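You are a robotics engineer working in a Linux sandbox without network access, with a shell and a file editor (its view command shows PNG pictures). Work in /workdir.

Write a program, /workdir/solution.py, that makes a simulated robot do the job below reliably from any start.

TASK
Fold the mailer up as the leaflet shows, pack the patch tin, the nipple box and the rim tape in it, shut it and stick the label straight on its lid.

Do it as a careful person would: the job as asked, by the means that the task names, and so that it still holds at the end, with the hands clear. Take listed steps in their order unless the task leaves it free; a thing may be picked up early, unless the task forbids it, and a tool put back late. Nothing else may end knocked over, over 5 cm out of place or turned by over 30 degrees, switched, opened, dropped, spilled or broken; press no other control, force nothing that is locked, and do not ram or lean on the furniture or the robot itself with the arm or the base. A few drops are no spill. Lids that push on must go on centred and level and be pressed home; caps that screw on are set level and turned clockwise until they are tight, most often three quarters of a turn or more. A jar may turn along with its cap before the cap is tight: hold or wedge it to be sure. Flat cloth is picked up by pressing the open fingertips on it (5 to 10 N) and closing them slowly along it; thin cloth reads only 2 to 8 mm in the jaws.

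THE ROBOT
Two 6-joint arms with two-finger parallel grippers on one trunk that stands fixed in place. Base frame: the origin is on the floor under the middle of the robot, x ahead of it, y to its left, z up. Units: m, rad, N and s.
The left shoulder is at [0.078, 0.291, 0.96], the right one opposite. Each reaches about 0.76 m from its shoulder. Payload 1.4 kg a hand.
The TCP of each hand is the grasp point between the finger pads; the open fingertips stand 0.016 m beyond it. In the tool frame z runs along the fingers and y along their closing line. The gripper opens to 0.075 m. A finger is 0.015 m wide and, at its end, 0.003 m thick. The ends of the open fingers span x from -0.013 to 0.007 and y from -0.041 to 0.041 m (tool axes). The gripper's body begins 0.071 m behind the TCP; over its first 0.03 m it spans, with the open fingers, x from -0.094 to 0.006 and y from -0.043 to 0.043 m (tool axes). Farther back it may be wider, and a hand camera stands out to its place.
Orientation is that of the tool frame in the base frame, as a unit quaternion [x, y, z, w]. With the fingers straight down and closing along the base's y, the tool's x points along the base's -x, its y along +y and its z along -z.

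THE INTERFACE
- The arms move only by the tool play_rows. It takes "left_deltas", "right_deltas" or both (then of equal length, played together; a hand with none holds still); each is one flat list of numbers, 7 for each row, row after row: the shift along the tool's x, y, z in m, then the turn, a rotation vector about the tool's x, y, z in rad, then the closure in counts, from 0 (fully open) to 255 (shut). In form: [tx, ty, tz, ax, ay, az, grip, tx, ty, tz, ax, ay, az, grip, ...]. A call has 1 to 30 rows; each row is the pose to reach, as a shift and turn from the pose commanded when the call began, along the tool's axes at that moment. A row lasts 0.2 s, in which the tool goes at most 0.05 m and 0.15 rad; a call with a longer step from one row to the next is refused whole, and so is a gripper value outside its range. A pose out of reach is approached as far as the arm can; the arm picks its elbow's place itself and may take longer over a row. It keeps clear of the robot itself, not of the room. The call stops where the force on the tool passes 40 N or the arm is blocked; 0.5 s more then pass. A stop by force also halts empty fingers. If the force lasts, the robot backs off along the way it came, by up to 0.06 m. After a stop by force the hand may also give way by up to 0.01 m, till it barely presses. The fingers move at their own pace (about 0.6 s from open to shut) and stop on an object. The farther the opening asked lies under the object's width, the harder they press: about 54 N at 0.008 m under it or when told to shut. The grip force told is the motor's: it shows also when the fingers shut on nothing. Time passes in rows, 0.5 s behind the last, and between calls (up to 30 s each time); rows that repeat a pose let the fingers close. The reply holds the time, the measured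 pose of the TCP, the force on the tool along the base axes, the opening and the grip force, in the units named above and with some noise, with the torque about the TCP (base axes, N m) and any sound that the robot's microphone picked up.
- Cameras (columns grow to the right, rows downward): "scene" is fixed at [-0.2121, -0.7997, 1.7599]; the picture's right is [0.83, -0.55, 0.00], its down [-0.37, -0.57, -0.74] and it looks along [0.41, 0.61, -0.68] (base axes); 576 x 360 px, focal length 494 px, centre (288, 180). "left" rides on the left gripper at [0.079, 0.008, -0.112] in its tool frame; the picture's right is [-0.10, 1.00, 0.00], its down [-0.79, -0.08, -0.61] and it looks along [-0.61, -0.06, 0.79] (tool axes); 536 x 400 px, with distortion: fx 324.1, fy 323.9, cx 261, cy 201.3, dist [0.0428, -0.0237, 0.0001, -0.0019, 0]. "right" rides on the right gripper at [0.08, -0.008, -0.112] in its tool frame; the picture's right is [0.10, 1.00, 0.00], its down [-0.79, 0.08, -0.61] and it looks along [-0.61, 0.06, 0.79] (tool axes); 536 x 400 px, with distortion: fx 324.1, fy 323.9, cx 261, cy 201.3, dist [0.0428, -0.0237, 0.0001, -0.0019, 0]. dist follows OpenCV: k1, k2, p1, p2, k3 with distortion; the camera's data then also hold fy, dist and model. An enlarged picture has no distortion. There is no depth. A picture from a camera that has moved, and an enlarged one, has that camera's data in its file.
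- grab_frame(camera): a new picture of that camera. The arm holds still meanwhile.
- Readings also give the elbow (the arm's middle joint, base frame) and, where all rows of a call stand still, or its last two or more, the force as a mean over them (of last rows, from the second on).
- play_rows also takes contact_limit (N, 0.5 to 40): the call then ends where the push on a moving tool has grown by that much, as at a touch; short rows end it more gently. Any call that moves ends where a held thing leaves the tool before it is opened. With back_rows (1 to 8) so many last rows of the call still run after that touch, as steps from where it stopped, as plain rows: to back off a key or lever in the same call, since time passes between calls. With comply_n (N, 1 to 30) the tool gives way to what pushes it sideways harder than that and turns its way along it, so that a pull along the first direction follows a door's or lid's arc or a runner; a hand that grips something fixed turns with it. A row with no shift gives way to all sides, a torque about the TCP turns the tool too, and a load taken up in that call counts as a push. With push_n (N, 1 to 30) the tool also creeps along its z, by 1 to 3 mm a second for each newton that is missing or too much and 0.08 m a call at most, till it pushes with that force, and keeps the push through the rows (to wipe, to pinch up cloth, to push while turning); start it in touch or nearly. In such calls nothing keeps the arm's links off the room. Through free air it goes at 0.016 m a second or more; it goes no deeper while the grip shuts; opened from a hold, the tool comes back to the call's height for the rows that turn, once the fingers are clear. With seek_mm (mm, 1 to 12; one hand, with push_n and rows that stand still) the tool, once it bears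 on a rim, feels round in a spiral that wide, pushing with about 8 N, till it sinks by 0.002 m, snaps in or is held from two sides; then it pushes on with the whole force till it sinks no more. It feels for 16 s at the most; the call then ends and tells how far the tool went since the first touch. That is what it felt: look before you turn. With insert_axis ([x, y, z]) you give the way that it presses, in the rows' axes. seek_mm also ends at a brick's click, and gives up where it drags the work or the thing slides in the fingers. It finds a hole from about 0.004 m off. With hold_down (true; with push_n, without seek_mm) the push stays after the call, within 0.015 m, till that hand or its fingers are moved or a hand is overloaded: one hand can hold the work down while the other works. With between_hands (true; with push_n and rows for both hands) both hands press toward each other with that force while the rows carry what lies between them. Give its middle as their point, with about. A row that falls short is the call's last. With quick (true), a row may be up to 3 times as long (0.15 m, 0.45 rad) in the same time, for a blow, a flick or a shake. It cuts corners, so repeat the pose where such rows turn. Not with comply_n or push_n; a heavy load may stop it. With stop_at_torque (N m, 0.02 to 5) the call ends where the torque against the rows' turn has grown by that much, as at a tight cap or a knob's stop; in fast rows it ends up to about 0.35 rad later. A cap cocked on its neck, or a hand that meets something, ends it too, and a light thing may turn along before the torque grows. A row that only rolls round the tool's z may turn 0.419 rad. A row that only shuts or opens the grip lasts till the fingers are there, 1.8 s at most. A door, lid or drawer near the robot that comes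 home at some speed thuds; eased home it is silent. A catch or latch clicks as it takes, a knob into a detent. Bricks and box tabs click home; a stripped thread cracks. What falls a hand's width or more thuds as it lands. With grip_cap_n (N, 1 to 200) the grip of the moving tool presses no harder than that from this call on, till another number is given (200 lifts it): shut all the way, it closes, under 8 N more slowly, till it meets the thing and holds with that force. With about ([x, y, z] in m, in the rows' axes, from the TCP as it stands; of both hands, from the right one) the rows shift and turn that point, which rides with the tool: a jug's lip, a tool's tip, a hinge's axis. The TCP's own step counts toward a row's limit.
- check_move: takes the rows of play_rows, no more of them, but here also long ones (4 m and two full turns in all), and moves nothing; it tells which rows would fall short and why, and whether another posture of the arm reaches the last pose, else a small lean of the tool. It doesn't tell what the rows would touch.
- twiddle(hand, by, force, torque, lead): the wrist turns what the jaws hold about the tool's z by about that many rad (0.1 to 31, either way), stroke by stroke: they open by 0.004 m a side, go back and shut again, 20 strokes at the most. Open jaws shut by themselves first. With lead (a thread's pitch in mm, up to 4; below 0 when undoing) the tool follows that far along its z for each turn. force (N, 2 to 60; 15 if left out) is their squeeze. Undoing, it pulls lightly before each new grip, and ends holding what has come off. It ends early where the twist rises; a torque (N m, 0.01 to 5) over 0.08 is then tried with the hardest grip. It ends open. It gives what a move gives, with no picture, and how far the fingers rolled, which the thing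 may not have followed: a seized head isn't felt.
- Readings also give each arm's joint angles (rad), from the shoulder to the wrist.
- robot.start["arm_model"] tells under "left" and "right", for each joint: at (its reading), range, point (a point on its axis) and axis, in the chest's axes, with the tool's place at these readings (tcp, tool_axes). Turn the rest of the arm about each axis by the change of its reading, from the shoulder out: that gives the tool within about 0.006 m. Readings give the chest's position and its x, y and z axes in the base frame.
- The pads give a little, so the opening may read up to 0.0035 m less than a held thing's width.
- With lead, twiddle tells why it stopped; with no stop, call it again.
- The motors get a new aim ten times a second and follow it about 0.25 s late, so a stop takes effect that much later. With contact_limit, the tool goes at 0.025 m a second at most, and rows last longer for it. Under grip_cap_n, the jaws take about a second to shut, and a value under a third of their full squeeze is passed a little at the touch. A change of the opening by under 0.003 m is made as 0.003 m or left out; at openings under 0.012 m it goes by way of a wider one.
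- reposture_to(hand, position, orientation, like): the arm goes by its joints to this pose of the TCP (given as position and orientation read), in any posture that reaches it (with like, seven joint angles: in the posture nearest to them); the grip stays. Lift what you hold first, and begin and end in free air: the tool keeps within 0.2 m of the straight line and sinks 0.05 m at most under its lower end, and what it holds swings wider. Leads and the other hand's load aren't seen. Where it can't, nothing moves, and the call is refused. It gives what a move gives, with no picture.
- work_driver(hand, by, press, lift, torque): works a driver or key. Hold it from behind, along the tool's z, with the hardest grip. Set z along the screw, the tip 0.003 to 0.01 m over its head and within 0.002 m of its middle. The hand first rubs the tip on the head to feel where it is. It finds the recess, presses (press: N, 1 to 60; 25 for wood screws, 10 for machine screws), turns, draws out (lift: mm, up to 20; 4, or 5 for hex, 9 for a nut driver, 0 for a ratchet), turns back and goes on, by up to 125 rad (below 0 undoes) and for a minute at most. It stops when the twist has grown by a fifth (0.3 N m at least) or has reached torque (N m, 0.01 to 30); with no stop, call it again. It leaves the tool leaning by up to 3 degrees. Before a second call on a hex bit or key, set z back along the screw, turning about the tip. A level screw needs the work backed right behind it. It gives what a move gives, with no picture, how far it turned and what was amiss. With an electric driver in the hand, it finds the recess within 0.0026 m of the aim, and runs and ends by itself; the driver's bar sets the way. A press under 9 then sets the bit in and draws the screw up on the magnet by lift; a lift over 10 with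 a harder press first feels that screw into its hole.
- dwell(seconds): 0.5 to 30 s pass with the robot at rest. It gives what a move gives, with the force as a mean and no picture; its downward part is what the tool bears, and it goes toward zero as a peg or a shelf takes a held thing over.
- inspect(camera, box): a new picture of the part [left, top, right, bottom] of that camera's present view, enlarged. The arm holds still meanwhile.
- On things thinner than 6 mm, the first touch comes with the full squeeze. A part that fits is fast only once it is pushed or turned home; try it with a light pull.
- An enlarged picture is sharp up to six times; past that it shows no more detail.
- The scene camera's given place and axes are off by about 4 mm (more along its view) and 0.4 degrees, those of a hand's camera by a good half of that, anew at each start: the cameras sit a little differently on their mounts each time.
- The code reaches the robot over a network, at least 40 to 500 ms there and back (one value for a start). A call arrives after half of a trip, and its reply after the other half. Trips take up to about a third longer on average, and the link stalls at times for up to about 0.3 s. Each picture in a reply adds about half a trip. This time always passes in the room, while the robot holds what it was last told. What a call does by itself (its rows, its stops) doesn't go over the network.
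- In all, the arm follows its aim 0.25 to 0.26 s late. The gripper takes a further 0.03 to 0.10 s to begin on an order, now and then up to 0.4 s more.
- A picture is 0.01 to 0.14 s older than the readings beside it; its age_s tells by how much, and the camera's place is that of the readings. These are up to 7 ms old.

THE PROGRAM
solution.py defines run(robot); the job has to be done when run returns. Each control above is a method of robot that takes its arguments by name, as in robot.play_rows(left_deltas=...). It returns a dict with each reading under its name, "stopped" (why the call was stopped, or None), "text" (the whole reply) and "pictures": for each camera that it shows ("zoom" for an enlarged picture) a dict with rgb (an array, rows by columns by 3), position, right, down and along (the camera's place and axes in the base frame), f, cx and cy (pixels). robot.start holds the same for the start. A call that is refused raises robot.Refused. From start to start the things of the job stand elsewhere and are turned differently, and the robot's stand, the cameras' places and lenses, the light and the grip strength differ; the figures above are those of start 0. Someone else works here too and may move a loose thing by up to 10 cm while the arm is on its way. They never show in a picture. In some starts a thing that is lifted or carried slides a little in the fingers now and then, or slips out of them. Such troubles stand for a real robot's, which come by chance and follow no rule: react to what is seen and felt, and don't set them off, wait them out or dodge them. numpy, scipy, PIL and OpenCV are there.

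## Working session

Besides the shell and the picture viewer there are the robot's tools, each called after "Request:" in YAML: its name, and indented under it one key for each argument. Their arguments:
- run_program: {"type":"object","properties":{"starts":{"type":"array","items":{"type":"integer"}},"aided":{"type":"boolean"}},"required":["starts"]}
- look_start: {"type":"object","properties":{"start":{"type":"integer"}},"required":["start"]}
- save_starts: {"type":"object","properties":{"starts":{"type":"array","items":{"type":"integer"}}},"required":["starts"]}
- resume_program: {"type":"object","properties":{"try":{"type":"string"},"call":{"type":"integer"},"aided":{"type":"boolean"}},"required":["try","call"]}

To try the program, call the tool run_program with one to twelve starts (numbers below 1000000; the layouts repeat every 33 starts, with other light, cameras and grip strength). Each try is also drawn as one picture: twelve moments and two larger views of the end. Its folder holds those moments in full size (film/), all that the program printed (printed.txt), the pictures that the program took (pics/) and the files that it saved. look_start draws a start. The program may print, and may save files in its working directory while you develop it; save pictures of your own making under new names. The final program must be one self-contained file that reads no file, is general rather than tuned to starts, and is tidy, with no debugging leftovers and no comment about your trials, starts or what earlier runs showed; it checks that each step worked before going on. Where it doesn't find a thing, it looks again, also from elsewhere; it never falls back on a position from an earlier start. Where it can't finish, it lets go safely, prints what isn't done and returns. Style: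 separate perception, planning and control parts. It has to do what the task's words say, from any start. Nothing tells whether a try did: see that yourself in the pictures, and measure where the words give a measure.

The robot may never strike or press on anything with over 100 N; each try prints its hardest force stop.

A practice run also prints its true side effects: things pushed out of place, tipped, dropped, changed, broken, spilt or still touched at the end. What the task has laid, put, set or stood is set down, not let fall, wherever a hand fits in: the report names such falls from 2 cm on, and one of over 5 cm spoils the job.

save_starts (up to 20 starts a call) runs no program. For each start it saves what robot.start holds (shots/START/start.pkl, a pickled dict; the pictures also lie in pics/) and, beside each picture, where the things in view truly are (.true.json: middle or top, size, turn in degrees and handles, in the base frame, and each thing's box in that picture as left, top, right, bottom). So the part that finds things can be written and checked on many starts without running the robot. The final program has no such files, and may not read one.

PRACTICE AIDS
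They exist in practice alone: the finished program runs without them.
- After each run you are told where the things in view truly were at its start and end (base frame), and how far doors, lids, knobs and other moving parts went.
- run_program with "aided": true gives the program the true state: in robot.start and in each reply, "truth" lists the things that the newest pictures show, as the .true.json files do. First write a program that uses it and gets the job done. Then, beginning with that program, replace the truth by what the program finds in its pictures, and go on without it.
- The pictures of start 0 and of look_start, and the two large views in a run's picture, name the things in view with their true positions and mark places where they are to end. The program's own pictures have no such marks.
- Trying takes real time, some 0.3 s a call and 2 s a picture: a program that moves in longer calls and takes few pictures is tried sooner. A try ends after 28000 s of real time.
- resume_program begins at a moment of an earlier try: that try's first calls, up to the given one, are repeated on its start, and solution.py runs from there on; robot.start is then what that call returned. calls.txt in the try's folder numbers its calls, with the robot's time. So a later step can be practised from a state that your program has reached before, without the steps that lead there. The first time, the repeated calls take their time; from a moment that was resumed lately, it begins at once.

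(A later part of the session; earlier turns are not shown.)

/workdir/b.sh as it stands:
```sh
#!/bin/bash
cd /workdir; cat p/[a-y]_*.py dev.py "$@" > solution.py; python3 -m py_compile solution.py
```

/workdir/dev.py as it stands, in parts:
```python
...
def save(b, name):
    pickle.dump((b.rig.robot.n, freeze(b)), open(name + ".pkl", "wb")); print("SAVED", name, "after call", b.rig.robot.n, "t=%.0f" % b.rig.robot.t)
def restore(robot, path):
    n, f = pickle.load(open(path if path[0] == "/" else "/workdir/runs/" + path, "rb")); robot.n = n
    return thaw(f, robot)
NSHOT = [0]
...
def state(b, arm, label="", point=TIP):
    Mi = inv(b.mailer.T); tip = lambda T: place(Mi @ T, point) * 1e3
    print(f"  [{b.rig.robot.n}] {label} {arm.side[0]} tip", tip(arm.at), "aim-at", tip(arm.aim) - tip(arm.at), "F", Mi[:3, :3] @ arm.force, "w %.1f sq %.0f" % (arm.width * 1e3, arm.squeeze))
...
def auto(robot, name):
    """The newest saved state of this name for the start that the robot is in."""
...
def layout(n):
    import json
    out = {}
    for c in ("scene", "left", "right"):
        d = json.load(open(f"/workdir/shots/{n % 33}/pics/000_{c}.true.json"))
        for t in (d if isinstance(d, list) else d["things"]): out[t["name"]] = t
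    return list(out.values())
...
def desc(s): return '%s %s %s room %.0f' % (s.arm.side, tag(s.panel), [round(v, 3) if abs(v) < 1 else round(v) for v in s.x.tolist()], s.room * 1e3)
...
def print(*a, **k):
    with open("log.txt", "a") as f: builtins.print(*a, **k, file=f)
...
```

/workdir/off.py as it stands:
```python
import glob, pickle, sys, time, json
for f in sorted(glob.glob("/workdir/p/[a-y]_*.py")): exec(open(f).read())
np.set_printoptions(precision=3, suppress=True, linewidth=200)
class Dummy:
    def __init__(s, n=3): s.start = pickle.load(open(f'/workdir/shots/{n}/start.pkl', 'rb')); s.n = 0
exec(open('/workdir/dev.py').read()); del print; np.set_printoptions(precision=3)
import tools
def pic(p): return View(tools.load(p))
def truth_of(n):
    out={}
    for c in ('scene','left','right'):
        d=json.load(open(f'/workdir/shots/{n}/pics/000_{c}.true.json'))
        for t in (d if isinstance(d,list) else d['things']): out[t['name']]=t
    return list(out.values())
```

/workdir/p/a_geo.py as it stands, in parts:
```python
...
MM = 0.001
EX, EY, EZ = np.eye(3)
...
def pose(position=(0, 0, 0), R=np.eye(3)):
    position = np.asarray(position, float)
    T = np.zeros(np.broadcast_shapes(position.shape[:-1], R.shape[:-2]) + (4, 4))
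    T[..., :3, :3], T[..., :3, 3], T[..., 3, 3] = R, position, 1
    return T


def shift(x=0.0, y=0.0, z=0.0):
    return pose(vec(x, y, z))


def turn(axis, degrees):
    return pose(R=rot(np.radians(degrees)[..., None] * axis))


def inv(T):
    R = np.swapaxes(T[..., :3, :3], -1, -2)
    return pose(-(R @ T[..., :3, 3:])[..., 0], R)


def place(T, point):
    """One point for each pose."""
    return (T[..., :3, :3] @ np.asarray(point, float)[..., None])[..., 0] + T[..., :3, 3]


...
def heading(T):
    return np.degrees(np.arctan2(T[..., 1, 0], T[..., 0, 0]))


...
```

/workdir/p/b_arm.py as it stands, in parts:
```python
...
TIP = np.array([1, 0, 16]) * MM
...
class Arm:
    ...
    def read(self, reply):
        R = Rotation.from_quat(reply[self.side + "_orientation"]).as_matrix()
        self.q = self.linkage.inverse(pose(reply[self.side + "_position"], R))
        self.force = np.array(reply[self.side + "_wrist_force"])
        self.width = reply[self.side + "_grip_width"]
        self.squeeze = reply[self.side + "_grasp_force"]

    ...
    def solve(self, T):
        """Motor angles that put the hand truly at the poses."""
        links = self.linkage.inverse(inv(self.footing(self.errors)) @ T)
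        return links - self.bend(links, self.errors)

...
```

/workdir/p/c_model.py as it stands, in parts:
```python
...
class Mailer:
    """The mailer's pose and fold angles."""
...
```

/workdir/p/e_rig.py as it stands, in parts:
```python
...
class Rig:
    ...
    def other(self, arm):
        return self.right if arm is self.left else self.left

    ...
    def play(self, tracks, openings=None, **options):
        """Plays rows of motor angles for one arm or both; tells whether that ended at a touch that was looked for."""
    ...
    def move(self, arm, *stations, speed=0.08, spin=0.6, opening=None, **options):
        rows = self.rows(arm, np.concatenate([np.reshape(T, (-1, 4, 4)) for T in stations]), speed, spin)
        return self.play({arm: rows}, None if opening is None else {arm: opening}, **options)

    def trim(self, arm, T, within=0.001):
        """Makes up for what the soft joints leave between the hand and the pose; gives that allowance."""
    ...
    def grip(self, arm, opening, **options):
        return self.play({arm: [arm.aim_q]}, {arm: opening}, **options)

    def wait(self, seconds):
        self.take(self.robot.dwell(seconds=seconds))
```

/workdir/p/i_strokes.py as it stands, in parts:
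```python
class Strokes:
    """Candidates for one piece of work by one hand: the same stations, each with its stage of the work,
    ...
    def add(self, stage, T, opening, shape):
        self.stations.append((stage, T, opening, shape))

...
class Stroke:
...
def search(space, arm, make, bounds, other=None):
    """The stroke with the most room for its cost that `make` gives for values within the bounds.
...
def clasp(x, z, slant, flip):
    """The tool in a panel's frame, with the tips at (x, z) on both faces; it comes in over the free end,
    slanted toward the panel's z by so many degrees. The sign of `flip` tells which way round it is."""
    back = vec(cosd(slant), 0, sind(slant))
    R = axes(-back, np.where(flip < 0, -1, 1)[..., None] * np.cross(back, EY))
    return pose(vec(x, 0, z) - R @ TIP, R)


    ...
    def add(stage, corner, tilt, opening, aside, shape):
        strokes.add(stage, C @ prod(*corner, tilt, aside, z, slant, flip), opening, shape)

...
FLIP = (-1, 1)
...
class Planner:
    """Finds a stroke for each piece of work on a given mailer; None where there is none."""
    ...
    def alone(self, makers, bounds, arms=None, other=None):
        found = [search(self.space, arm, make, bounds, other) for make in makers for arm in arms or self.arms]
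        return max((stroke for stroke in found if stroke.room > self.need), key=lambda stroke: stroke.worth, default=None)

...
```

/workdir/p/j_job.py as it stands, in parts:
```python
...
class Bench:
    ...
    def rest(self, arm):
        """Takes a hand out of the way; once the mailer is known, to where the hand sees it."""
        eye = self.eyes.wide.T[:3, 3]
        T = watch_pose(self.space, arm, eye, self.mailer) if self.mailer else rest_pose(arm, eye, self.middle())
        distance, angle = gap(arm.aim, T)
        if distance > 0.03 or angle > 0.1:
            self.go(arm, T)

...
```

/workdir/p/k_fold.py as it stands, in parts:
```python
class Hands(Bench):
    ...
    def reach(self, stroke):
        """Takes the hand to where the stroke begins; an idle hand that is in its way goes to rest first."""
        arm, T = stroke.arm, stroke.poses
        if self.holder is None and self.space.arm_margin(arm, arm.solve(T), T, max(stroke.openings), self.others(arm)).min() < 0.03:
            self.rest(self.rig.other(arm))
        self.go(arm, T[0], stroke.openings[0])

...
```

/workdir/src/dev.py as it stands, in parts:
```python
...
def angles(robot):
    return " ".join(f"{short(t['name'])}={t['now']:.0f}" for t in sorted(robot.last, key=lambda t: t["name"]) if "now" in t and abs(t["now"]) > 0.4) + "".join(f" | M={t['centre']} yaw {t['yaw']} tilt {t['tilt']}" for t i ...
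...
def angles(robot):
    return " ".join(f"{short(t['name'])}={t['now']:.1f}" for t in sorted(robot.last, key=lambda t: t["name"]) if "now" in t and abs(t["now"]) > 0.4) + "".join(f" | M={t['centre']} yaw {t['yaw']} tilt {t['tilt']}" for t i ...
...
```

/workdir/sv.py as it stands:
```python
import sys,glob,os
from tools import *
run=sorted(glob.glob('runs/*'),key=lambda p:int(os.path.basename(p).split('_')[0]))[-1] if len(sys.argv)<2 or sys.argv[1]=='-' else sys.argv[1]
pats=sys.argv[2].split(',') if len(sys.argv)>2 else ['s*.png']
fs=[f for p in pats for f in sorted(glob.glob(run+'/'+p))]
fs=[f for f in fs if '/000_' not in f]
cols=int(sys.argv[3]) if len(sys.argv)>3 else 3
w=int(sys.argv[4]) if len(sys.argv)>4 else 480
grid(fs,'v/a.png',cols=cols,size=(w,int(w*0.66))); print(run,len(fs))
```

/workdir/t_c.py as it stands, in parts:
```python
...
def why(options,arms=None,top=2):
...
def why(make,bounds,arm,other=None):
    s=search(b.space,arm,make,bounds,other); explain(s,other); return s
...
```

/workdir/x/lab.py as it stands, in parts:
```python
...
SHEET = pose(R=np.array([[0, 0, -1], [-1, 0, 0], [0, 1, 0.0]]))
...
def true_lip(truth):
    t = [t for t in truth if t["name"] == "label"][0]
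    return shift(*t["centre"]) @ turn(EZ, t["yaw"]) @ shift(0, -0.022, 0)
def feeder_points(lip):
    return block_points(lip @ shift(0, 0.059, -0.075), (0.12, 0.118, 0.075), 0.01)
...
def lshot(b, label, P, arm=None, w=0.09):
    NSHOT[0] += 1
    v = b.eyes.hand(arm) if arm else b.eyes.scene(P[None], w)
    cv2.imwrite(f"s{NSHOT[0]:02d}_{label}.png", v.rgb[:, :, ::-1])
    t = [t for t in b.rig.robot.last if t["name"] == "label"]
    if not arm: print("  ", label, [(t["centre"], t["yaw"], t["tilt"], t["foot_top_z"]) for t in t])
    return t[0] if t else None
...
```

View /workdir/v/a.png

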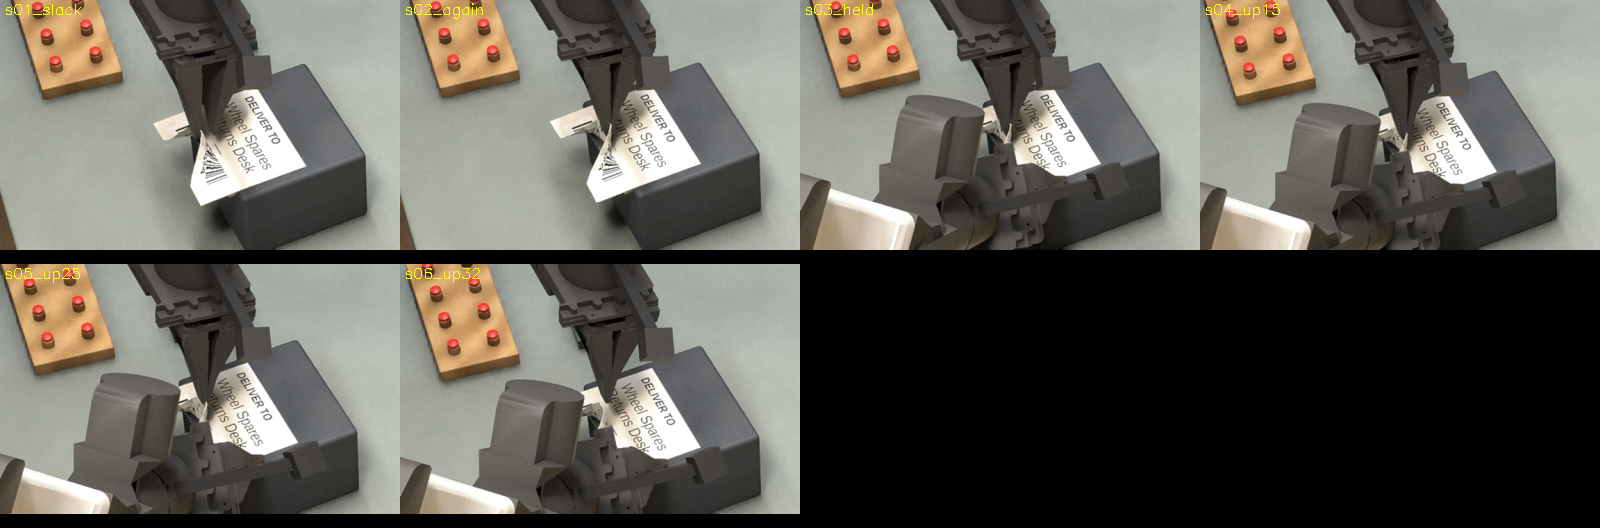

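```bash
cd /workdir && cat > x/m4.py <<'EOF'
exec(open('/workdir/x/lab.py').read())
@guarded
def run(robot):
    b = auto(robot, "tucked" if robot.start["time"] > 500 else "cal"); rig = b.rig; L, R = rig.arms
    lip = true_lip(layout(b.start_no)); b.space.things["feeder"] = feeder_points(lip); P = lip[:3, 3]
    if robot.start["time"] > 500: b.mailer.angles.update({"lid": 90})
    s = b.planner.alone([partial(steep, b.mailer, lip, 60)], [(0, 45), (0, 0), (-20, 20), FLIP], [L]); print(desc(s))
    A, B = s.arm, rig.other(s.arm)
    b.rest(B); b.reach(s); b.mailer = Mailer(lip)
    way = lambda x, y, z: pose(place(pose(R=lip[:3, :3]), np.array([x, y, z]) * MM))
    def both(name): state(b, A, name); return lshot(b, name, place(A.at, TIP))
    rig.trim(A, s["in"][0], 0.001)
    rig.move(A, s["over"], speed=0.03); rig.trim(A, s["over"][0]); T = s["there"][0]
    rig.move(A, T, speed=0.015, opening=0, grip_cap_n=200); rig.wait(1); both("shut")
    for z in (6, 12, 18): rig.move(A, way(0, 0, z) @ T, speed=0.015); both("up%d" % z)
    rig.wait(20); both("waited")
    for k in range(3):
        rig.move(A, T, speed=0.1); rig.move(A, way(0, 0, 28) @ T, speed=0.24); t = both("jerk")
    rig.move(A, T, speed=0.05)
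    for name, d in (("right", (14, 0, 8)), ("left", (-14, 0, 8)), ("back", (0, 12, 10))):
        rig.move(A, way(*d) @ T, speed=0.03); both(name)
    rig.move(A, way(0, 0, 25) @ T, speed=0.03); both("end")
    save(b, "peeled3")
EOF
cat > t_h.py <<'EOF'
exec(open('/workdir/off.py').read()); exec(open('/workdir/x/lab.py').read())
for p,n in (('055_start15/tucked.pkl',15),):
  b=restore(Dummy(),p); L,R=b.rig.arms; b.planner=Planner(b.space,b.rig.arms); b.mailer.angles.update({"lid": 90})
  lip = true_lip(layout(n)); b.space.things["feeder"] = feeder_points(lip)
  s = b.planner.alone([partial(steep, b.mailer, lip,60)], [(0, 45), (0, 0), (-20, 20), FLIP], [L]); print(n, s and desc(s))
EOF
python3 t_h.py; ./b.sh x/m4.py
```

```text
15 left None [42, 0.0, 9, -0.701] room 9
```

Request:
resume_program:
  try: "055_start15"
  call: 621
  aided: true

```text
start 15: the program ran to its end; ended at 1177 s after 3 calls; force stops 1, the hardest at 70 N; side effects: post label is still touched; picture: runs/062_start15/film.png
truly, at the start (base frame, m): mailer middle [0.409, -0.049, 0.731], turned -115.0 degrees; patch tin middle [0.408, -0.476, 0.742], turned -153.0 degrees; mailer inside top [0.413, -0.051, 0.733], turned -115.0 degrees; nipple box middle [0.379, -0.41, 0.742], turned -162.0 degrees; rim tape middle [0.354, -0.34, 0.742], turned -157.0 degrees; label middle [0.332, 0.328, 0.805], turned -93.0 degrees; blue nipple driver middle [0.412, 0.49, 0.796], turned -90.0 degrees; label feeder middle [0.369, 0.326, 0.767], turned -93.0 degrees; driver holder middle [0.41, 0.49, 0.753], turned -90.0 degrees; mailer right inner wall middle [0.323, -0.234, 0.731], turned to 0.0 degrees (shut 90.0, open 0.0); spares tray middle [0.38, -0.407, 0.736],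 turned -157.0 degrees; mailer right wall top middle [0.339, -0.199, 0.731], turned to 0.0 degrees (shut 90.0, open 0.0); plug rack middle [0.285, 0.53, 0.741], turned -90.0 degrees; mailer right outer wall middle [0.356, -0.163, 0.731], turned to -0.0 degrees (shut 90.0, open 0.0); mailer right back ear middle [0.446, -0.188, 0.731], turned to 0.0 degrees (shut 90.0, open 0.0); mailer right front ear middle [0.28, -0.11, 0.731], turned to -0.0 degrees (shut 90.0, open 0.0)
truly, at the end (base frame, m): mailer middle [0.377, -0.118, 0.731], turned -91.0 degrees; nipple box middle [0.355, -0.138, 0.741], turned -91.0 degrees; rim tape middle [0.401, -0.141, 0.741], turned 126.0 degrees; label middle [0.333, 0.327, 0.814], turned -92.0 degrees; label feeder middle [0.37, 0.325, 0.767], turned -92.0 degrees; blue nipple driver middle [0.412, 0.49, 0.796], turned -90.0 degrees; mailer right wall top middle [0.375, -0.203, 0.805], turned to 78.6 degrees (shut 90.0, open 0.0); driver holder middle [0.41, 0.49, 0.753], turned -90.0 degrees; plug rack middle [0.285, 0.53, 0.741], turned -90.0 degrees; mailer right front ear middle [0.343, -0.203, 0.767], turned to 89.5 degrees (shut 90.0, open 0.0); mailer right lid wing middle [0.377, -0.195, 0.775], turned to 89.2 degrees (shut 90.0, open 0.0); mailer right outer wall middle [0.375, -0.207, 0.768], turned to 89.7 degrees (shut 90.0, open 0.0); mailer right inner wall middle [0.375, -0.199, 0.77], turned to 100.7 degrees (shut 90.0, open 0.0); mailer lid middle [0.377, -0.118, 0.802], turned to 91.5 degrees (shut 90.0, open 0.0); spares tray middle [0.38, -0.407, 0.736], turned -157.0 degrees; mailer front wall middle [0.32, -0.117, 0.768], turned to 89.4 degrees (shut 90.0, open 0.0)
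truly, parts that move: mailer right inner wall turns from 90 (shut) to 0 (open) degrees: 0 at the start, 0 to 100.7 on the way, 100.7 at the end; mailer right wall top turns from 90 (shut) to 0 (open) degrees: 0 at the start, 0 to 78.6 on the way, 78.6 at the end; mailer right outer wall turns from 90 (shut) to 0 (open) degrees: -0 at the start, -0 to 89.7 on the way, 89.7 at the end; mailer right back ear turns from 90 (shut) to 0 (open) degrees: 0 at the start, 0 to 0 on the way, 0 at the end; mailer right front ear turns from 90 (shut) to 0 (open) degrees: -0 at the start, -0 to 89.5 on the way, 89.5 at the end; mailer right lid wing turns from 90 (shut) to 0 (open) degrees: 88.8 at the start, 88.8 to 89.2 on the way, 89.2 at the end; mailer tuck flap turns from 90 (shut) to 0 (open) degrees: 56.2 at the start, 56.2 to 123.8 on the way, 88.2 at the end; mailer lid turns from 90 (shut) to 0 (open) degrees: 1.3 at the start, 1.2 to 91.5 on the way, 91.5 at the end
FAILED Stopped('stopped in row 2 (left hand): the force on the tool passed its limit at 70 N (the readings are from after the stop); the commanded pose is now the measured one')
real 7 s, cpu 1 s
```

```bash
cd /workdir && cat runs/062_start15/log.txt | cut -c1-200; python3 sv.py runs/062_start15 's*.png' 4 400
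```

```text
from /workdir/runs/055_start15/tucked.pkl
left None [42, 0.0, 9, -0.701] room 9
  [624] stopped: stopped in row 2 (left hand): the force on the tool passed its limit at 70 N (the readings are from after the stop); the commanded pose is now the measured one
Traceback (most recent call last):
  File "solution.py", line 2089, in run
    try: f(robot)
         ~^^^^^^^
  File "solution.py", line 2112, in run
    rig.move(A, T, speed=0.015, opening=0, grip_cap_n=200); rig.wait(1); both("shut")
    ~~~~~~~~^^^^^^^^^^^^^^^^^^^^^^^^^^^^^^^^^^^^^^^^^^^^^^
  File "solution.py", line 669, in move
    return self.play({arm: rows}, None if opening is None else {arm: opening}, **options)
           ~~~~~~~~~^^^^^^^^^^^^^^^^^^^^^^^^^^^^^^^^^^^^^^^^^^^^^^^^^^^^^^^^^^^^^^^^^^^^^
  File "solution.py", line 654, in play
    raise Stopped(stopped)
<run_path>.Stopped: stopped in row 2 (left hand): the force on the tool passed its limit at 70 N (the readings are from after the stop); the commanded pose is now the measured one
Traceback (most recent call last):
  File "/workdir/sv.py", line 9, in <module>
    grid(fs,'v/a.png',cols=cols,size=(w,int(w*0.66))); print(run,len(fs))
    ~~~~^^^^^^^^^^^^^^^^^^^^^^^^^^^^^^^^^^^^^^^^^^^^^
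  File "/workdir/tools.py", line 24, in grid
    g=np.vstack([np.hstack(ims[i:i+cols]) for i in range(0,len(ims),cols)])
ValueError: need at least one array to concatenate
```

```bash
cd /workdir && sed -i 's/rig.move(A, T, speed=0.015, opening=0, grip_cap_n=200); rig.wait(1)/rig.move(A, T, speed=0.015); rig.trim(A, T); both("there"); rig.grip(A, 0, grip_cap_n=30); rig.grip(A, 0, grip_cap_n=200); rig.wait(1)/' x/m4.py && ./b.sh x/m4.py
```

```text
(no output)
```

Request:
resume_program:
  try: "055_start15"
  call: 621
  aided: true

```text
start 15: the program ran to its end; ended at 1211 s after 18 calls; force stops 1, the hardest at 40 N; side effects: post label is still touched; picture: runs/063_start15/film.png
truly, at the start (base frame, m): mailer middle [0.409, -0.049, 0.731], turned -115.0 degrees; patch tin middle [0.408, -0.476, 0.742], turned -153.0 degrees; mailer inside top [0.413, -0.051, 0.733], turned -115.0 degrees; nipple box middle [0.379, -0.41, 0.742], turned -162.0 degrees; rim tape middle [0.354, -0.34, 0.742], turned -157.0 degrees; label middle [0.332, 0.328, 0.805], turned -93.0 degrees; blue nipple driver middle [0.412, 0.49, 0.796], turned -90.0 degrees; label feeder middle [0.369, 0.326, 0.767], turned -93.0 degrees; driver holder middle [0.41, 0.49, 0.753], turned -90.0 degrees; mailer right inner wall middle [0.323, -0.234, 0.731], turned to 0.0 degrees (shut 90.0, open 0.0); spares tray middle [0.38, -0.407, 0.736], turned -157.0 degrees; mailer right wall top middle [0.339, -0.199, 0.731], turned to 0.0 degrees (shut 90.0, open 0.0); plug rack middle [0.285, 0.53, 0.741], turned -90.0 degrees; mailer right outer wall middle [0.356, -0.163, 0.731], turned to -0.0 degrees (shut 90.0, open 0.0); mailer right back ear middle [0.446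, -0.188, 0.731], turned to 0.0 degrees (shut 90.0, open 0.0); mailer right front ear middle [0.28, -0.11, 0.731], turned to -0.0 degrees (shut 90.0, open 0.0)
truly, at the end (base frame, m): label middle [0.321, 0.328, 0.816], turned -91.0 degrees; label feeder middle [0.358, 0.328, 0.767], turned -91.0 degrees; rim plug middle [0.267, 0.476, 0.752], turned -90.0 degrees; rim plug middle [0.303, 0.476, 0.752], turned -90.0 degrees; rim plug middle [0.267, 0.512, 0.752], turned -90.0 degrees; rim plug middle [0.303, 0.512, 0.752], turned -90.0 degrees; blue nipple driver middle [0.412, 0.49, 0.796], turned -90.0 degrees; mailer right wall top middle [0.375, -0.203, 0.805], turned to 78.6 degrees (shut 90.0, open 0.0); plug rack middle [0.285, 0.53, 0.741], turned -90.0 degrees; driver holder middle [0.41, 0.49, 0.753], turned -90.0 degrees; rim plug middle [0.267, 0.548, 0.752], turned -90.0 degrees; mailer right lid wing middle [0.377, -0.195, 0.775], turned to 89.2 degrees (shut 90.0, open 0.0); mailer right outer wall middle [0.375, -0.207, 0.768], turned to 89.7 degrees (shut 90.0, open 0.0); mailer right inner wall middle [0.375, -0.199, 0.77], turned to 100.7 degrees (shut 90.0, open 0.0); mailer lid middle [0.377, -0.118, 0.802], turned to 91.5 degrees (shut 90.0, open 0.0); rim plug middle [0.267, 0.584, 0.752], turned -90.0 degrees
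truly, parts that move: mailer right inner wall turns from 90 (shut) to 0 (open) degrees: 0 at the start, 0 to 100.7 on the way, 100.7 at the end; mailer right wall top turns from 90 (shut) to 0 (open) degrees: 0 at the start, 0 to 78.6 on the way, 78.6 at the end; mailer right outer wall turns from 90 (shut) to 0 (open) degrees: -0 at the start, -0 to 89.7 on the way, 89.7 at the end; mailer right back ear turns from 90 (shut) to 0 (open) degrees: 0 at the start, 0 to 0 on the way, 0 at the end; mailer right front ear turns from 90 (shut) to 0 (open) degrees: -0 at the start, -0 to 89.5 on the way, 89.5 at the end; mailer right lid wing turns from 90 (shut) to 0 (open) degrees: 89.2 at the start, 89.2 to 89.2 on the way, 89.2 at the end; mailer left wall top turns from 90 (shut) to 0 (open) degrees: 78.7 at the start, 78.7 to 78.7 on the way, 78.7 at the end; mailer left outer wall turns from 90 (shut) to 0 (open) degrees: 89.7 at the start, 89.7 to 89.7 on the way, 89.7 at the end
FAILED Stopped('stopped in row 1 (left hand): the force on the tool passed its limit at 40 N (the readings are from after the stop); the commanded pose is now the measured one')
real 44 s, cpu 2 s
```

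```bash
cd /workdir && cat runs/063_start15/log.txt | cut -c1-200; python3 sv.py runs/063_start15 's*.png' 4 400
```

```text
from /workdir/runs/055_start15/tucked.pkl
left None [42, 0.0, 9, -0.701] room 9
  [625] there l tip [-0.4 -5.7  8. ] aim-at [ 0.4  0.  -0.2] F [ 0.1  0.7 -1.4] w 36.3 sq 0
   there [([0.332, 0.328, 0.805], -93.0, 0, [0.804, 0.806])]
  [629] shut l tip [ 0.1 -2.9 11.5] aim-at [-0.1 -2.7 -3.8] F [-1.9 -1.2  2.8] w 0.0 sq 56
   shut [([0.332, 0.328, 0.815], -93.0, 0, [0.804, 0.826])]
  [631] up6 l tip [-1.2 -4.8 12.3] aim-at [ 1.2 -0.9  1.4] F [ 2.6  8.8 -9.4] w 0.0 sq 56
   up6 [([0.331, 0.328, 0.815], -92.0, 0, [0.804, 0.826])]
  [633] up12 l tip [ -1.  -10.   13.2] aim-at [1.  4.4 6.5] F [ 0.5  5.8 -9.2] w 0.0 sq 56
   up12 [([0.325, 0.329, 0.816], -92.0, 0, [0.804, 0.827])]
  [635] up18 l tip [ -0.8 -14.5  14. ] aim-at [ 0.8  8.9 11.8] F [  0.5   3.  -11.3] w 0.4 sq 56
   up18 [([0.32, 0.329, 0.816], -91.0, 0, [0.804, 0.828])]
  [637] waited l tip [ -0.8 -14.5  14. ] aim-at [ 0.8  8.9 11.8] F [  0.2   2.2 -10.7] w 0.4 sq 56
   waited [([0.32, 0.329, 0.816], -91.0, 0, [0.804, 0.828])]
  [639] stopped: stopped in row 1 (left hand): the force on the tool passed its limit at 40 N (the readings are from after the stop); the commanded pose is now the measured one
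Traceback (most recent call last):
  File "solution.py", line 2089, in run
    try: f(robot)
         ~^^^^^^^
  File "solution.py", line 2116, in run
    rig.move(A, T, speed=0.1); rig.move(A, way(0, 0, 28) @ T, speed=0.24); t = both("jerk")
    ~~~~~~~~^^^^^^^^^^^^^^^^^
  File "solution.py", line 669, in move
    return self.play({arm: rows}, None if opening is None else {arm: opening}, **options)
           ~~~~~~~~~^^^^^^^^^^^^^^^^^^^^^^^^^^^^^^^^^^^^^^^^^^^^^^^^^^^^^^^^^^^^^^^^^^^^^
  File "solution.py", line 654, in play
    raise Stopped(stopped)
<run_path>.Stopped: stopped in row 1 (left hand): the force on the tool passed its limit at 40 N (the readings are from after the stop); the commanded pose is now the measured one

runs/063_start15 6
```

```bash
cd /workdir && cat > x/m5.py <<'EOF'
exec(open('/workdir/x/lab.py').read())
@guarded
def run(robot):
    b = auto(robot, "cal"); rig = b.rig; L, R = rig.arms
    lip = true_lip(layout(b.start_no)); b.space.things["feeder"] = feeder_points(lip); P = lip[:3, 3]
    s = b.planner.alone([partial(peels, b.mailer, lip)], [(0, 0), (0, 0), (-20, 20), FLIP], [R]); print(desc(s))
    A, B = s.arm, rig.other(s.arm)
    b.rest(B); b.reach(s); b.mailer = Mailer(lip)
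    way = lambda x, y, z: pose(place(pose(R=lip[:3, :3]), np.array([x, y, z]) * MM))
    def both(name): state(b, A, name); lshot(b, name, place(A.at, TIP), A, 0.05); return lshot(b, name, place(A.at, TIP))
    rig.trim(A, s["in"][0], 0.001)
    T = way(0, 3, 2) @ s["there"][0]
    rig.move(A, T, speed=0.03); T = rig.trim(A, T) @ T; both("there")
    NSHOT[0] += 1; cv2.imwrite(f"s{NSHOT[0]:02d}_zoom.png", rig.robot.inspect(camera=A.side, box=[190, 60, 350, 180])["pictures"]["zoom"]["rgb"][:, :, ::-1])
    rig.grip(A, 0, grip_cap_n=30); rig.grip(A, 0, grip_cap_n=200); rig.wait(1); both("shut")
    NSHOT[0] += 1; cv2.imwrite(f"s{NSHOT[0]:02d}_zoom.png", rig.robot.inspect(camera=A.side, box=[190, 60, 350, 180])["pictures"]["zoom"]["rgb"][:, :, ::-1])
    save(b, "gripped")
    try: rig.play({A: A.solve(np.array([way(0, 0, 90) @ T, way(0, 0, 90) @ T]))}, quick=True)
    except Stopped: pass
    both("jerk")
EOF
./b.sh x/m5.py
```

```text
(no output)
```

Request:
resume_program:
  try: "039_start23"
  call: 40
  aided: true

```text
start 23: the program ran to its end; ended at 89 s after 21 calls; force stops 0; side effects: post label is still touched; picture: runs/064_start23/film.png
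truly, at the start (base frame, m): mailer middle [0.489, -0.052, 0.731], turned -136.0 degrees; patch tin middle [0.436, -0.384, 0.742], turned 79.0 degrees; mailer inside top [0.491, -0.055, 0.733], turned -136.0 degrees; nipple box middle [0.506, -0.402, 0.742], turned 70.0 degrees; rim tape middle [0.576, -0.425, 0.742], turned 75.0 degrees; label middle [0.48, 0.232, 0.805], turned -82.0 degrees; blue nipple driver middle [0.512, 0.44, 0.796], turned -90.0 degrees; rim plug middle [0.367, 0.426, 0.752], turned -90.0 degrees; rim plug middle [0.403, 0.426, 0.752], turned -90.0 degrees; rim plug middle [0.367, 0.462, 0.752], turned -90.0 degrees; rim plug middle [0.403, 0.462, 0.752], turned -90.0 degrees; rim plug middle [0.367, 0.498, 0.752], turned -90.0 degrees; rim plug middle [0.403, 0.498, 0.752], turned -90.0 degrees; plug rack middle [0.385, 0.48, 0.741], turned -90.0 degrees; rim plug middle [0.367, 0.534, 0.752], turned -90.0 degrees; rim plug middle [0.403, 0.534, 0.752], turned -90.0 degrees
truly, at the end (base frame, m): mailer middle [0.489, -0.052, 0.731], turned -136.0 degrees; patch tin middle [0.436, -0.384, 0.742], turned 79.0 degrees; mailer inside top [0.491, -0.055, 0.733], turned -136.0 degrees; nipple box middle [0.506, -0.402, 0.742], turned 70.0 degrees; rim tape middle [0.576, -0.425, 0.742], turned 75.0 degrees; label middle [0.477, 0.221, 0.819], turned -77.0 degrees; label feeder middle [0.511, 0.229, 0.771], turned -77.0 degrees; mailer left front ear middle [0.505, 0.09, 0.731], turned to -0.0 degrees (shut 90.0, open 0.0); mailer front wall middle [0.425, 0.015, 0.731], turned to 0.0 degrees (shut 90.0, open 0.0); rim plug middle [0.367, 0.426, 0.752], turned -90.0 degrees; blue nipple driver middle [0.512, 0.44, 0.796], turned -90.0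 degrees; mailer left outer wall middle [0.579, 0.034, 0.731], turned to -0.0 degrees (shut 90.0, open 0.0); mailer left wall top middle [0.608, 0.061, 0.731], turned to 0.0 degrees (shut 90.0, open 0.0); driver holder middle [0.51, 0.44, 0.753], turned -90.0 degrees; mailer left inner wall middle [0.636, 0.088, 0.731], turned to 0.0 degrees (shut 90.0, open 0.0); rim plug middle [0.403, 0.462, 0.752], turned -90.0 degrees
truly, parts that move: mailer right inner wall turns from 90 (shut) to 0 (open) degrees: 0 at the start, 0 to 0 on the way, 0 at the end; mailer right wall top turns from 90 (shut) to 0 (open) degrees: 0 at the start, 0 to 0 on the way, 0 at the end; mailer left front ear turns from 90 (shut) to 0 (open) degrees: -0 at the start, -0 to -0 on the way, -0 at the end; mailer right outer wall turns from 90 (shut) to 0 (open) degrees: -0 at the start, -0 to -0 on the way, -0 at the end; mailer right back ear turns from 90 (shut) to 0 (open) degrees: 0 at the start, 0 to 0 on the way, 0 at the end; mailer front wall turns from 90 (shut) to 0 (open) degrees: 0 at the start, 0 to 0 on the way, 0 at the end; mailer right front ear turns from 90 (shut) to 0 (open) degrees: -0 at the start, -0 to -0 on the way, -0 at the end; mailer left outer wall turns from 90 (shut) to 0 (open) degrees: -0 at the start, -0 to -0 on the way, -0 at the end
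real 20 s, cpu 2 s
```

```bash
cd /workdir && cat runs/064_start23/log.txt | cut -c1-200; python3 sv.py runs/064_start23 's*.png' 3 536
```

```text
from /workdir/runs/039_start23/cal.pkl
right None [0.0, 0.0, -13, 0.654] room 11
  [49] there r tip [-0.7 -8.6  1.9] aim-at [1.2 3.2 2.2] F [-1.2 -0.1 -1.2] w 36.0 sq 0
   there [([0.48, 0.232, 0.805], -82.0, 0, [0.804, 0.806])]
  [55] shut r tip [-0.1 -8.2 -3.2] aim-at [0.7 2.9 7.3] F [ 3.  -3.   0.2] w 0.6 sq 13
   shut [([0.48, 0.232, 0.805], -82.0, 0, [0.804, 0.807])]
SAVED gripped after call 58 t=86
  [59] jerk r tip [ 10.4 -10.8  25.4] aim-at [-9.8  5.5 68.7] F [ -3.2   4.9 -14.2] w 5.1 sq 36
   jerk [([0.477, 0.221, 0.819], -77.0, 3, [0.808, 0.831])]
runs/064_start23 8
```

View /workdir/v/a.png

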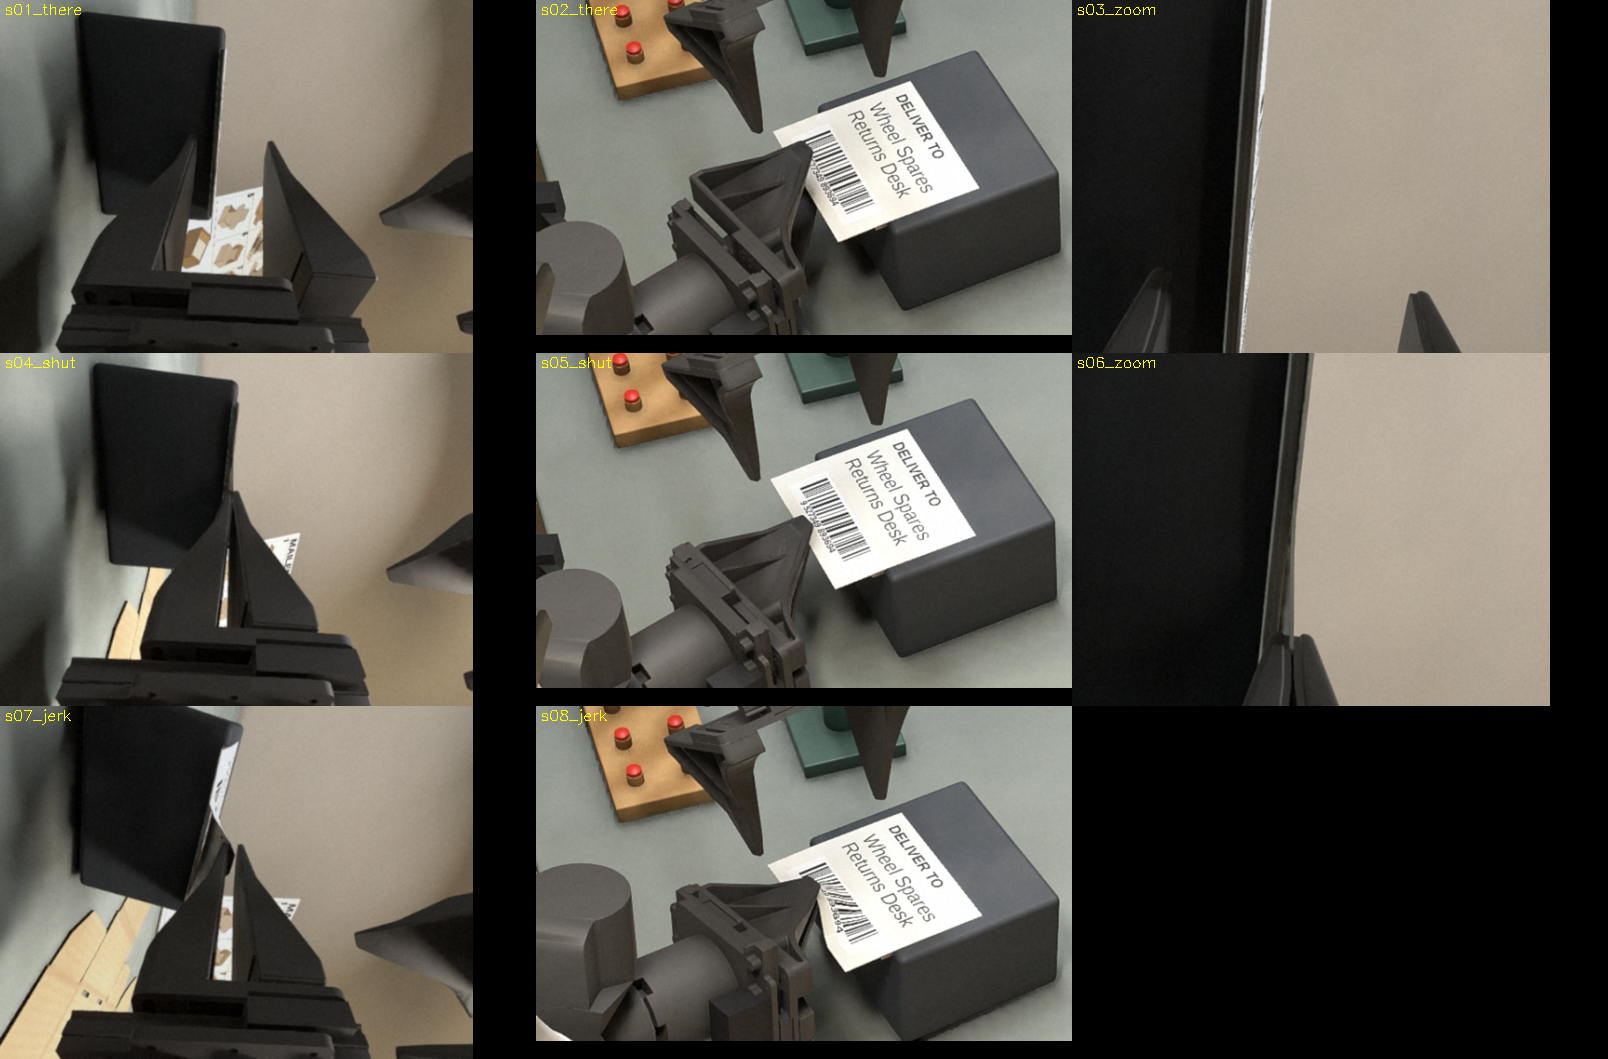

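```bash
cd /workdir && cat >> x/lab.py <<'EOF'
def sideways(mailer, lip, side, tilt, slant, flip, depth=0.022, top=60):
    C = lip @ shift(side * 0.0167, -0.0165, 0) @ turn(EZ, 90 * side) @ SHEET
    grip, strokes = clasp(0.0333 - depth, 0 * tilt, slant, flip), Strokes([None], 0.0003 * tilt + 0.0001 * np.abs(slant))
    T = C @ turn(EZ, tilt) @ grip
    strokes.add("in", T @ shift(z=-0.045), 0.036, mailer)
    strokes.add("over", T, 0.036, mailer)
    for share in np.linspace(0, 1, 7):
        strokes.add("there", C @ turn(EZ, tilt + share * (top - tilt)) @ grip, 0.0, mailer)
    return strokes
EOF
cat > x/m6.py <<'EOF'
exec(open('/workdir/x/lab.py').read())
@guarded
def run(robot):
    b = auto(robot, "cal"); rig = b.rig; L, R = rig.arms
    lip = true_lip(layout(b.start_no)); b.space.things["feeder"] = feeder_points(lip); P = lip[:3, 3]; b.planner.need = 0.001
    s = b.planner.alone([partial(sideways, b.mailer, lip, 1)], [(0, 10), (-45, 45), FLIP], [R]); print(desc(s))
    A, B = s.arm, rig.other(s.arm)
    b.rest(B); b.reach(s); b.mailer = Mailer(lip)
    way = lambda x, y, z: pose(place(pose(R=lip[:3, :3]), np.array([x, y, z]) * MM))
    def both(name): state(b, A, name); print("    torque", A.torque if hasattr(A, "torque") else ""); lshot(b, name, place(A.at, TIP), A, 0.05); return lshot(b, name, place(A.at, TIP))
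    rig.trim(A, s["in"][0], 0.001)
    rig.move(A, s["over"], speed=0.03); off = rig.trim(A, s["over"][0]); both("there")
    rig.grip(A, 0, grip_cap_n=30); rig.grip(A, 0, grip_cap_n=200); rig.wait(1); both("shut")
    save(b, "gripped")
    for k, T in enumerate(s["there"][1:]):
        rig.move(A, way(0, 0, 4 + 2 * k) @ off @ T, speed=0.015, spin=0.2); both("roll%d" % k)
    for k in (10, 25, 45, 70):
        rig.move(A, way(-0.5 * k, 0, 14 + k) @ off @ T, speed=0.015, spin=0.2); t = both("up%d" % k)
        if A.force[2] < -12: break
    save(b, "peeled")
EOF
cat > t_h.py <<'EOF'
exec(open('/workdir/off.py').read()); exec(open('/workdir/x/lab.py').read())
for p,n in (('039_start23/cal.pkl',23),):
  b=restore(Dummy(),p); L,R=b.rig.arms; b.planner=Planner(b.space,b.rig.arms); b.space.front=0.2
  lip = true_lip(layout(n)); b.space.things["feeder"] = feeder_points(lip)
  s = search(b.space,R,partial(sideways, b.mailer, lip,1), [(0, 10), (-45, 45), FLIP]); print(n, s and desc(s))
  for T in s.poses: print(place(inv(lip)@T,TIP)*1e3, (inv(lip)@T)[:3,2])
EOF
python3 t_h.py; ./b.sh x/m6.py
```

```text
23 right None [8, 45, 0.827] room 13
[ 59.427 -48.32    5.81 ] [-0.701  0.707 -0.095]
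[ 27.897 -16.5     1.523] [-0.701  0.707 -0.095]
[ 27.897 -16.5     1.523] [-0.701  0.707 -0.095]
[ 27.537 -16.5     3.201] [-0.678  0.707 -0.2  ]
[ 26.928 -16.5     4.805] [-0.64   0.707 -0.301]
[ 26.082 -16.5     6.298] [-0.587  0.707 -0.394]
[ 25.02  -16.5     7.646] [-0.521  0.707 -0.478]
[ 23.767 -16.5     8.818] [-0.442  0.707 -0.552]
[ 22.35  -16.5     9.786] [-0.354  0.707 -0.612]
```

```bash
cd /workdir && sed -i 's/(-45, 45), FLIP/(0, 12), FLIP/' t_h.py x/m6.py && python3 t_h.py; ./b.sh x/m6.py
```

```text
23 right None [8, 0.0, -0.184] room -11
[ 72.503 -16.5     7.462] [-0.991  0.    -0.133]
[ 27.9   -16.5     1.498] [-0.991  0.    -0.133]
[ 27.9   -16.5     1.498] [-0.991  0.    -0.133]
[ 27.543 -16.5     3.18 ] [-0.96   0.    -0.281]
[ 26.935 -16.5     4.79 ] [-0.906  0.    -0.424]
[ 26.089 -16.5     6.288] [-0.831  0.    -0.556]
[ 25.026 -16.5     7.64 ] [-0.737  0.    -0.676]
[ 23.77  -16.5     8.815] [-0.626  0.    -0.78 ]
[ 22.35  -16.5     9.786] [-0.5    0.    -0.866]
```

```bash
cd /workdir && cat > t_h.py <<'EOF'
exec(open('/workdir/t_c.py').read()); exec(open('/workdir/x/lab.py').read())
for p,n in (('039_start23/cal.pkl',23),('039_start0/cal.pkl',0),('039_start15/cal.pkl',15),('039_start4/cal.pkl',4)):
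  b=restore(Dummy(),p); L,R=b.rig.arms; b.planner=Planner(b.space,b.rig.arms); b.space.front=0.2
  lip = true_lip(layout(n)); b.space.things["feeder"] = feeder_points(lip); print(n, lip[:3,3], heading(lip))
  for arm,side in ((R,1),(L,-1),(L,1)):
    for sl in ((0,12),(15,28)): why(partial(sideways, b.mailer, lip,side), [(0, 20), sl if side>0 else (-sl[1],-sl[0]), FLIP],arm)
EOF
python3 t_h.py
```

```text
23 [0.458 0.229 0.805] -82.0
    right None [8, 0.0, -0.274] room -11 cost 0.002 ['joint5@there8 -32', 'own@there8 -32', 'feeder@over1 11']
    right None [20, 28, 0.533] room 4 cost 0.009 ['feeder@over1 4', 'joint2@there8 34', 'own@over1 61']
    left None [12, -10, -0.764] room 1 cost 0.005 ['joint4@over1 1', 'own@over1 1', 'feeder@there3 4', 'joint2@there8 82']
    left None [20, -28, -0.192] room 4 cost 0.009 ['feeder@over1 4', 'joint4@in0 17', 'own@in0 17', 'joint2@there7 92']
    left None [20, 12, -0.994] room -73 cost 0.007 ['joint3@in0 -65', 'own@in0 -65', 'joint5@there8 -57']
    left None [20, 28, -0.201] room -18 cost 0.009 ['joint5@there8 -68', 'own@there8 -68', 'joint3@in0 -10']
0 [0.335 0.504 0.805] -124.0
    right None [19, 4, 0.479] room -25 cost 0.006 ['joint2@there8 -152', 'own@there8 -152']
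    right None [15, 16, 0.682] room -33 cost 0.006 ['joint2@there8 -174', 'own@there8 -174']
    left None [20, -8, -0.635] room -127 cost 0.007 ['joint3@in0 -119', 'own@in0 -119']
    left None [20, -27, 0.414] room -127 cost 0.009 ['joint3@in0 -119', 'own@in0 -119']
    left None [20, 3, 0.364] room -27 cost 0.006 ['joint3@over1 -25', 'own@over1 -25', 'feeder@there3 6', 'joint2@there5 25']
    left None [20, 28, -0.994] room -83 cost 0.009 ['joint3@in0 -75', 'own@in0 -75', 'feeder@there5 9', 'joint2@there6 27']
15 [0.31  0.329 0.805] -92.99999999999999
    right None [19, 0.0, -0.735] room 11 cost 0.006 ['feeder@over1 11', 'own@over1 11', 'joint2@there8 16', 'joint5@there7 27']
    right None [20, 15, -0.499] room -19 cost 0.007 ['own@over1 -13', 'feeder@over1 9']
    left None [16, -12, 0.24] room -12 cost 0.006 ['joint5@there8 -30', 'own@there8 -30', 'joint3@in0 -4', 'feeder@over1 10']
    left None [20, -22, -0.734] room 1 cost 0.008 ['own@there6 1', 'joint3@in0 1', 'feeder@over1 1']
    left None [14, 6, 0.648] room -1 cost 0.005 ['own@in0 -1', 'feeder@over1 -1', 'joint3@in0 -1']
    left None [20, 15, -0.918] room -18 cost 0.007 ['joint5@there8 -96', 'own@there8 -96']
4 [0.242 0.409 0.805] -86.0
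    right None [0.0, 0.0, 0.637] room -31 cost 0.000 ['joint2@there8 -49', 'own@there8 -49', 'feeder@there3 -1']
    right None [20, 15, 0.564] room -41 cost 0.007 ['own@over1 -48', 'joint2@there8 -35', 'feeder@over1 -1']
    left None [20, -12, 0.255] room -28 cost 0.007 ['joint3@in0 -20', 'own@in0 -20', 'joint5@there8 7', 'feeder@there7 10']
    left None [20, -27, 0.825] room -12 cost 0.009 ['own@there8 -26', 'joint3@in0 -4', 'feeder@there5 9']
    left None [1, 0.0, -0.57] room -31 cost 0.000 ['joint5@there8 -108', 'own@there8 -108', 'feeder@over1 11']
    left None [20, 15, 0.564] room -41 cost 0.007 ['own@over1 -48', 'feeder@over1 -1']
```

Request:
resume_program:
  try: "039_start15"
  call: 40
  aided: true

```text
start 15: the program ran to its end; ended at 65 s after 0 calls; force stops 0; side effects: none; picture: runs/065_start15/film.png
truly, at the start (base frame, m): mailer middle [0.409, -0.049, 0.731], turned -115.0 degrees; patch tin middle [0.408, -0.476, 0.742], turned -153.0 degrees; mailer inside top [0.413, -0.051, 0.733], turned -115.0 degrees; nipple box middle [0.379, -0.41, 0.742], turned -162.0 degrees; rim tape middle [0.354, -0.34, 0.742], turned -157.0 degrees; label middle [0.332, 0.328, 0.805], turned -93.0 degrees; blue nipple driver middle [0.412, 0.49, 0.796], turned -90.0 degrees; label feeder middle [0.369, 0.326, 0.767], turned -93.0 degrees; driver holder middle [0.41, 0.49, 0.753], turned -90.0 degrees; mailer right inner wall middle [0.323, -0.234, 0.731], turned to 0.0 degrees (shut 90.0, open 0.0); spares tray middle [0.38, -0.407, 0.736], turned -157.0 degrees; mailer right wall top middle [0.339, -0.199, 0.731], turned to 0.0 degrees (shut 90.0, open 0.0); plug rack middle [0.285, 0.53, 0.741], turned -90.0 degrees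; mailer right outer wall middle [0.356, -0.163, 0.731], turned to -0.0 degrees (shut 90.0, open 0.0); mailer right back ear middle [0.446, -0.188, 0.731], turned to 0.0 degrees (shut 90.0, open 0.0); mailer right front ear middle [0.28, -0.11, 0.731], turned to -0.0 degrees (shut 90.0, open 0.0)
truly, at the end (base frame, m): mailer middle [0.409, -0.049, 0.731], turned -115.0 degrees; patch tin middle [0.408, -0.476, 0.742], turned -153.0 degrees; mailer inside top [0.413, -0.051, 0.733], turned -115.0 degrees; nipple box middle [0.379, -0.41, 0.742], turned -162.0 degrees; rim tape middle [0.354, -0.34, 0.742], turned -157.0 degrees; label middle [0.332, 0.328, 0.805], turned -93.0 degrees; mailer right inner wall middle [0.323, -0.234, 0.731], turned to 0.0 degrees (shut 90.0, open 0.0); mailer left front ear middle [0.373, 0.089, 0.731], turned to -0.0 degrees (shut 90.0, open 0.0); mailer right wall top middle [0.339, -0.199, 0.731], turned to 0.0 degrees (shut 90.0, open 0.0); mailer right outer wall middle [0.356, -0.163, 0.731], turned to -0.0 degrees (shut 90.0, open 0.0); mailer right back ear middle [0.446, -0.188, 0.731], turned to 0.0 degrees (shut 90.0, open 0.0); mailer left wall top middle [0.479, 0.1, 0.731], turned to 0.0 degrees (shut 90.0, open 0.0); mailer left outer wall middle [0.462, 0.064, 0.731], turned to -0.0 degrees (shut 90.0, open 0.0); label feeder middle [0.369, 0.326, 0.767], turned -93.0 degrees; mailer left inner wall middle [0.496, 0.136, 0.731], turned to 0.0 degrees (shut 90.0, open 0.0); mailer front wall middle [0.325, -0.01, 0.731], turned to 0.0 degrees (shut 90.0, open 0.0)
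truly, parts that move: mailer right inner wall turns from 90 (shut) to 0 (open) degrees: 0 at the start, 0 to 0 on the way, 0 at the end; mailer right wall top turns from 90 (shut) to 0 (open) degrees: 0 at the start, 0 to 0 on the way, 0 at the end; mailer right outer wall turns from 90 (shut) to 0 (open) degrees: -0 at the start, -0 to -0 on the way, -0 at the end; mailer right back ear turns from 90 (shut) to 0 (open) degrees: 0 at the start, 0 to 0 on the way, 0 at the end; mailer right front ear turns from 90 (shut) to 0 (open) degrees: -0 at the start, -0 to -0 on the way, -0 at the end; mailer left front ear turns from 90 (shut) to 0 (open) degrees: -0 at the start, -0 to -0 on the way, -0 at the end; mailer left wall top turns from 90 (shut) to 0 (open) degrees: 0 at the start, 0 to 0 on the way, 0 at the end; mailer left outer wall turns from 90 (shut) to 0 (open) degrees: -0 at the start, -0 to -0 on the way, -0 at the end
FAILED AttributeError("'NoneType' object has no attribute 'arm'")
real 0 s, cpu 0 s
```

```bash
cd /workdir && cat runs/065_start15/log.txt | grep -v "^    " | cut -c1-200; python3 sv.py runs/065_start15 's*.png' 6 300
```

```text
from /workdir/runs/039_start15/cal.pkl
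Traceback (most recent call last):
  File "solution.py", line 2089, in run
  File "solution.py", line 2104, in run
  File "solution.py", line 2081, in desc
AttributeError: 'NoneType' object has no attribute 'arm'
Traceback (most recent call last):
  File "/workdir/sv.py", line 9, in <module>
    grid(fs,'v/a.png',cols=cols,size=(w,int(w*0.66))); print(run,len(fs))
    ~~~~^^^^^^^^^^^^^^^^^^^^^^^^^^^^^^^^^^^^^^^^^^^^^
  File "/workdir/tools.py", line 24, in grid
    g=np.vstack([np.hstack(ims[i:i+cols]) for i in range(0,len(ims),cols)])
ValueError: need at least one array to concatenate
```

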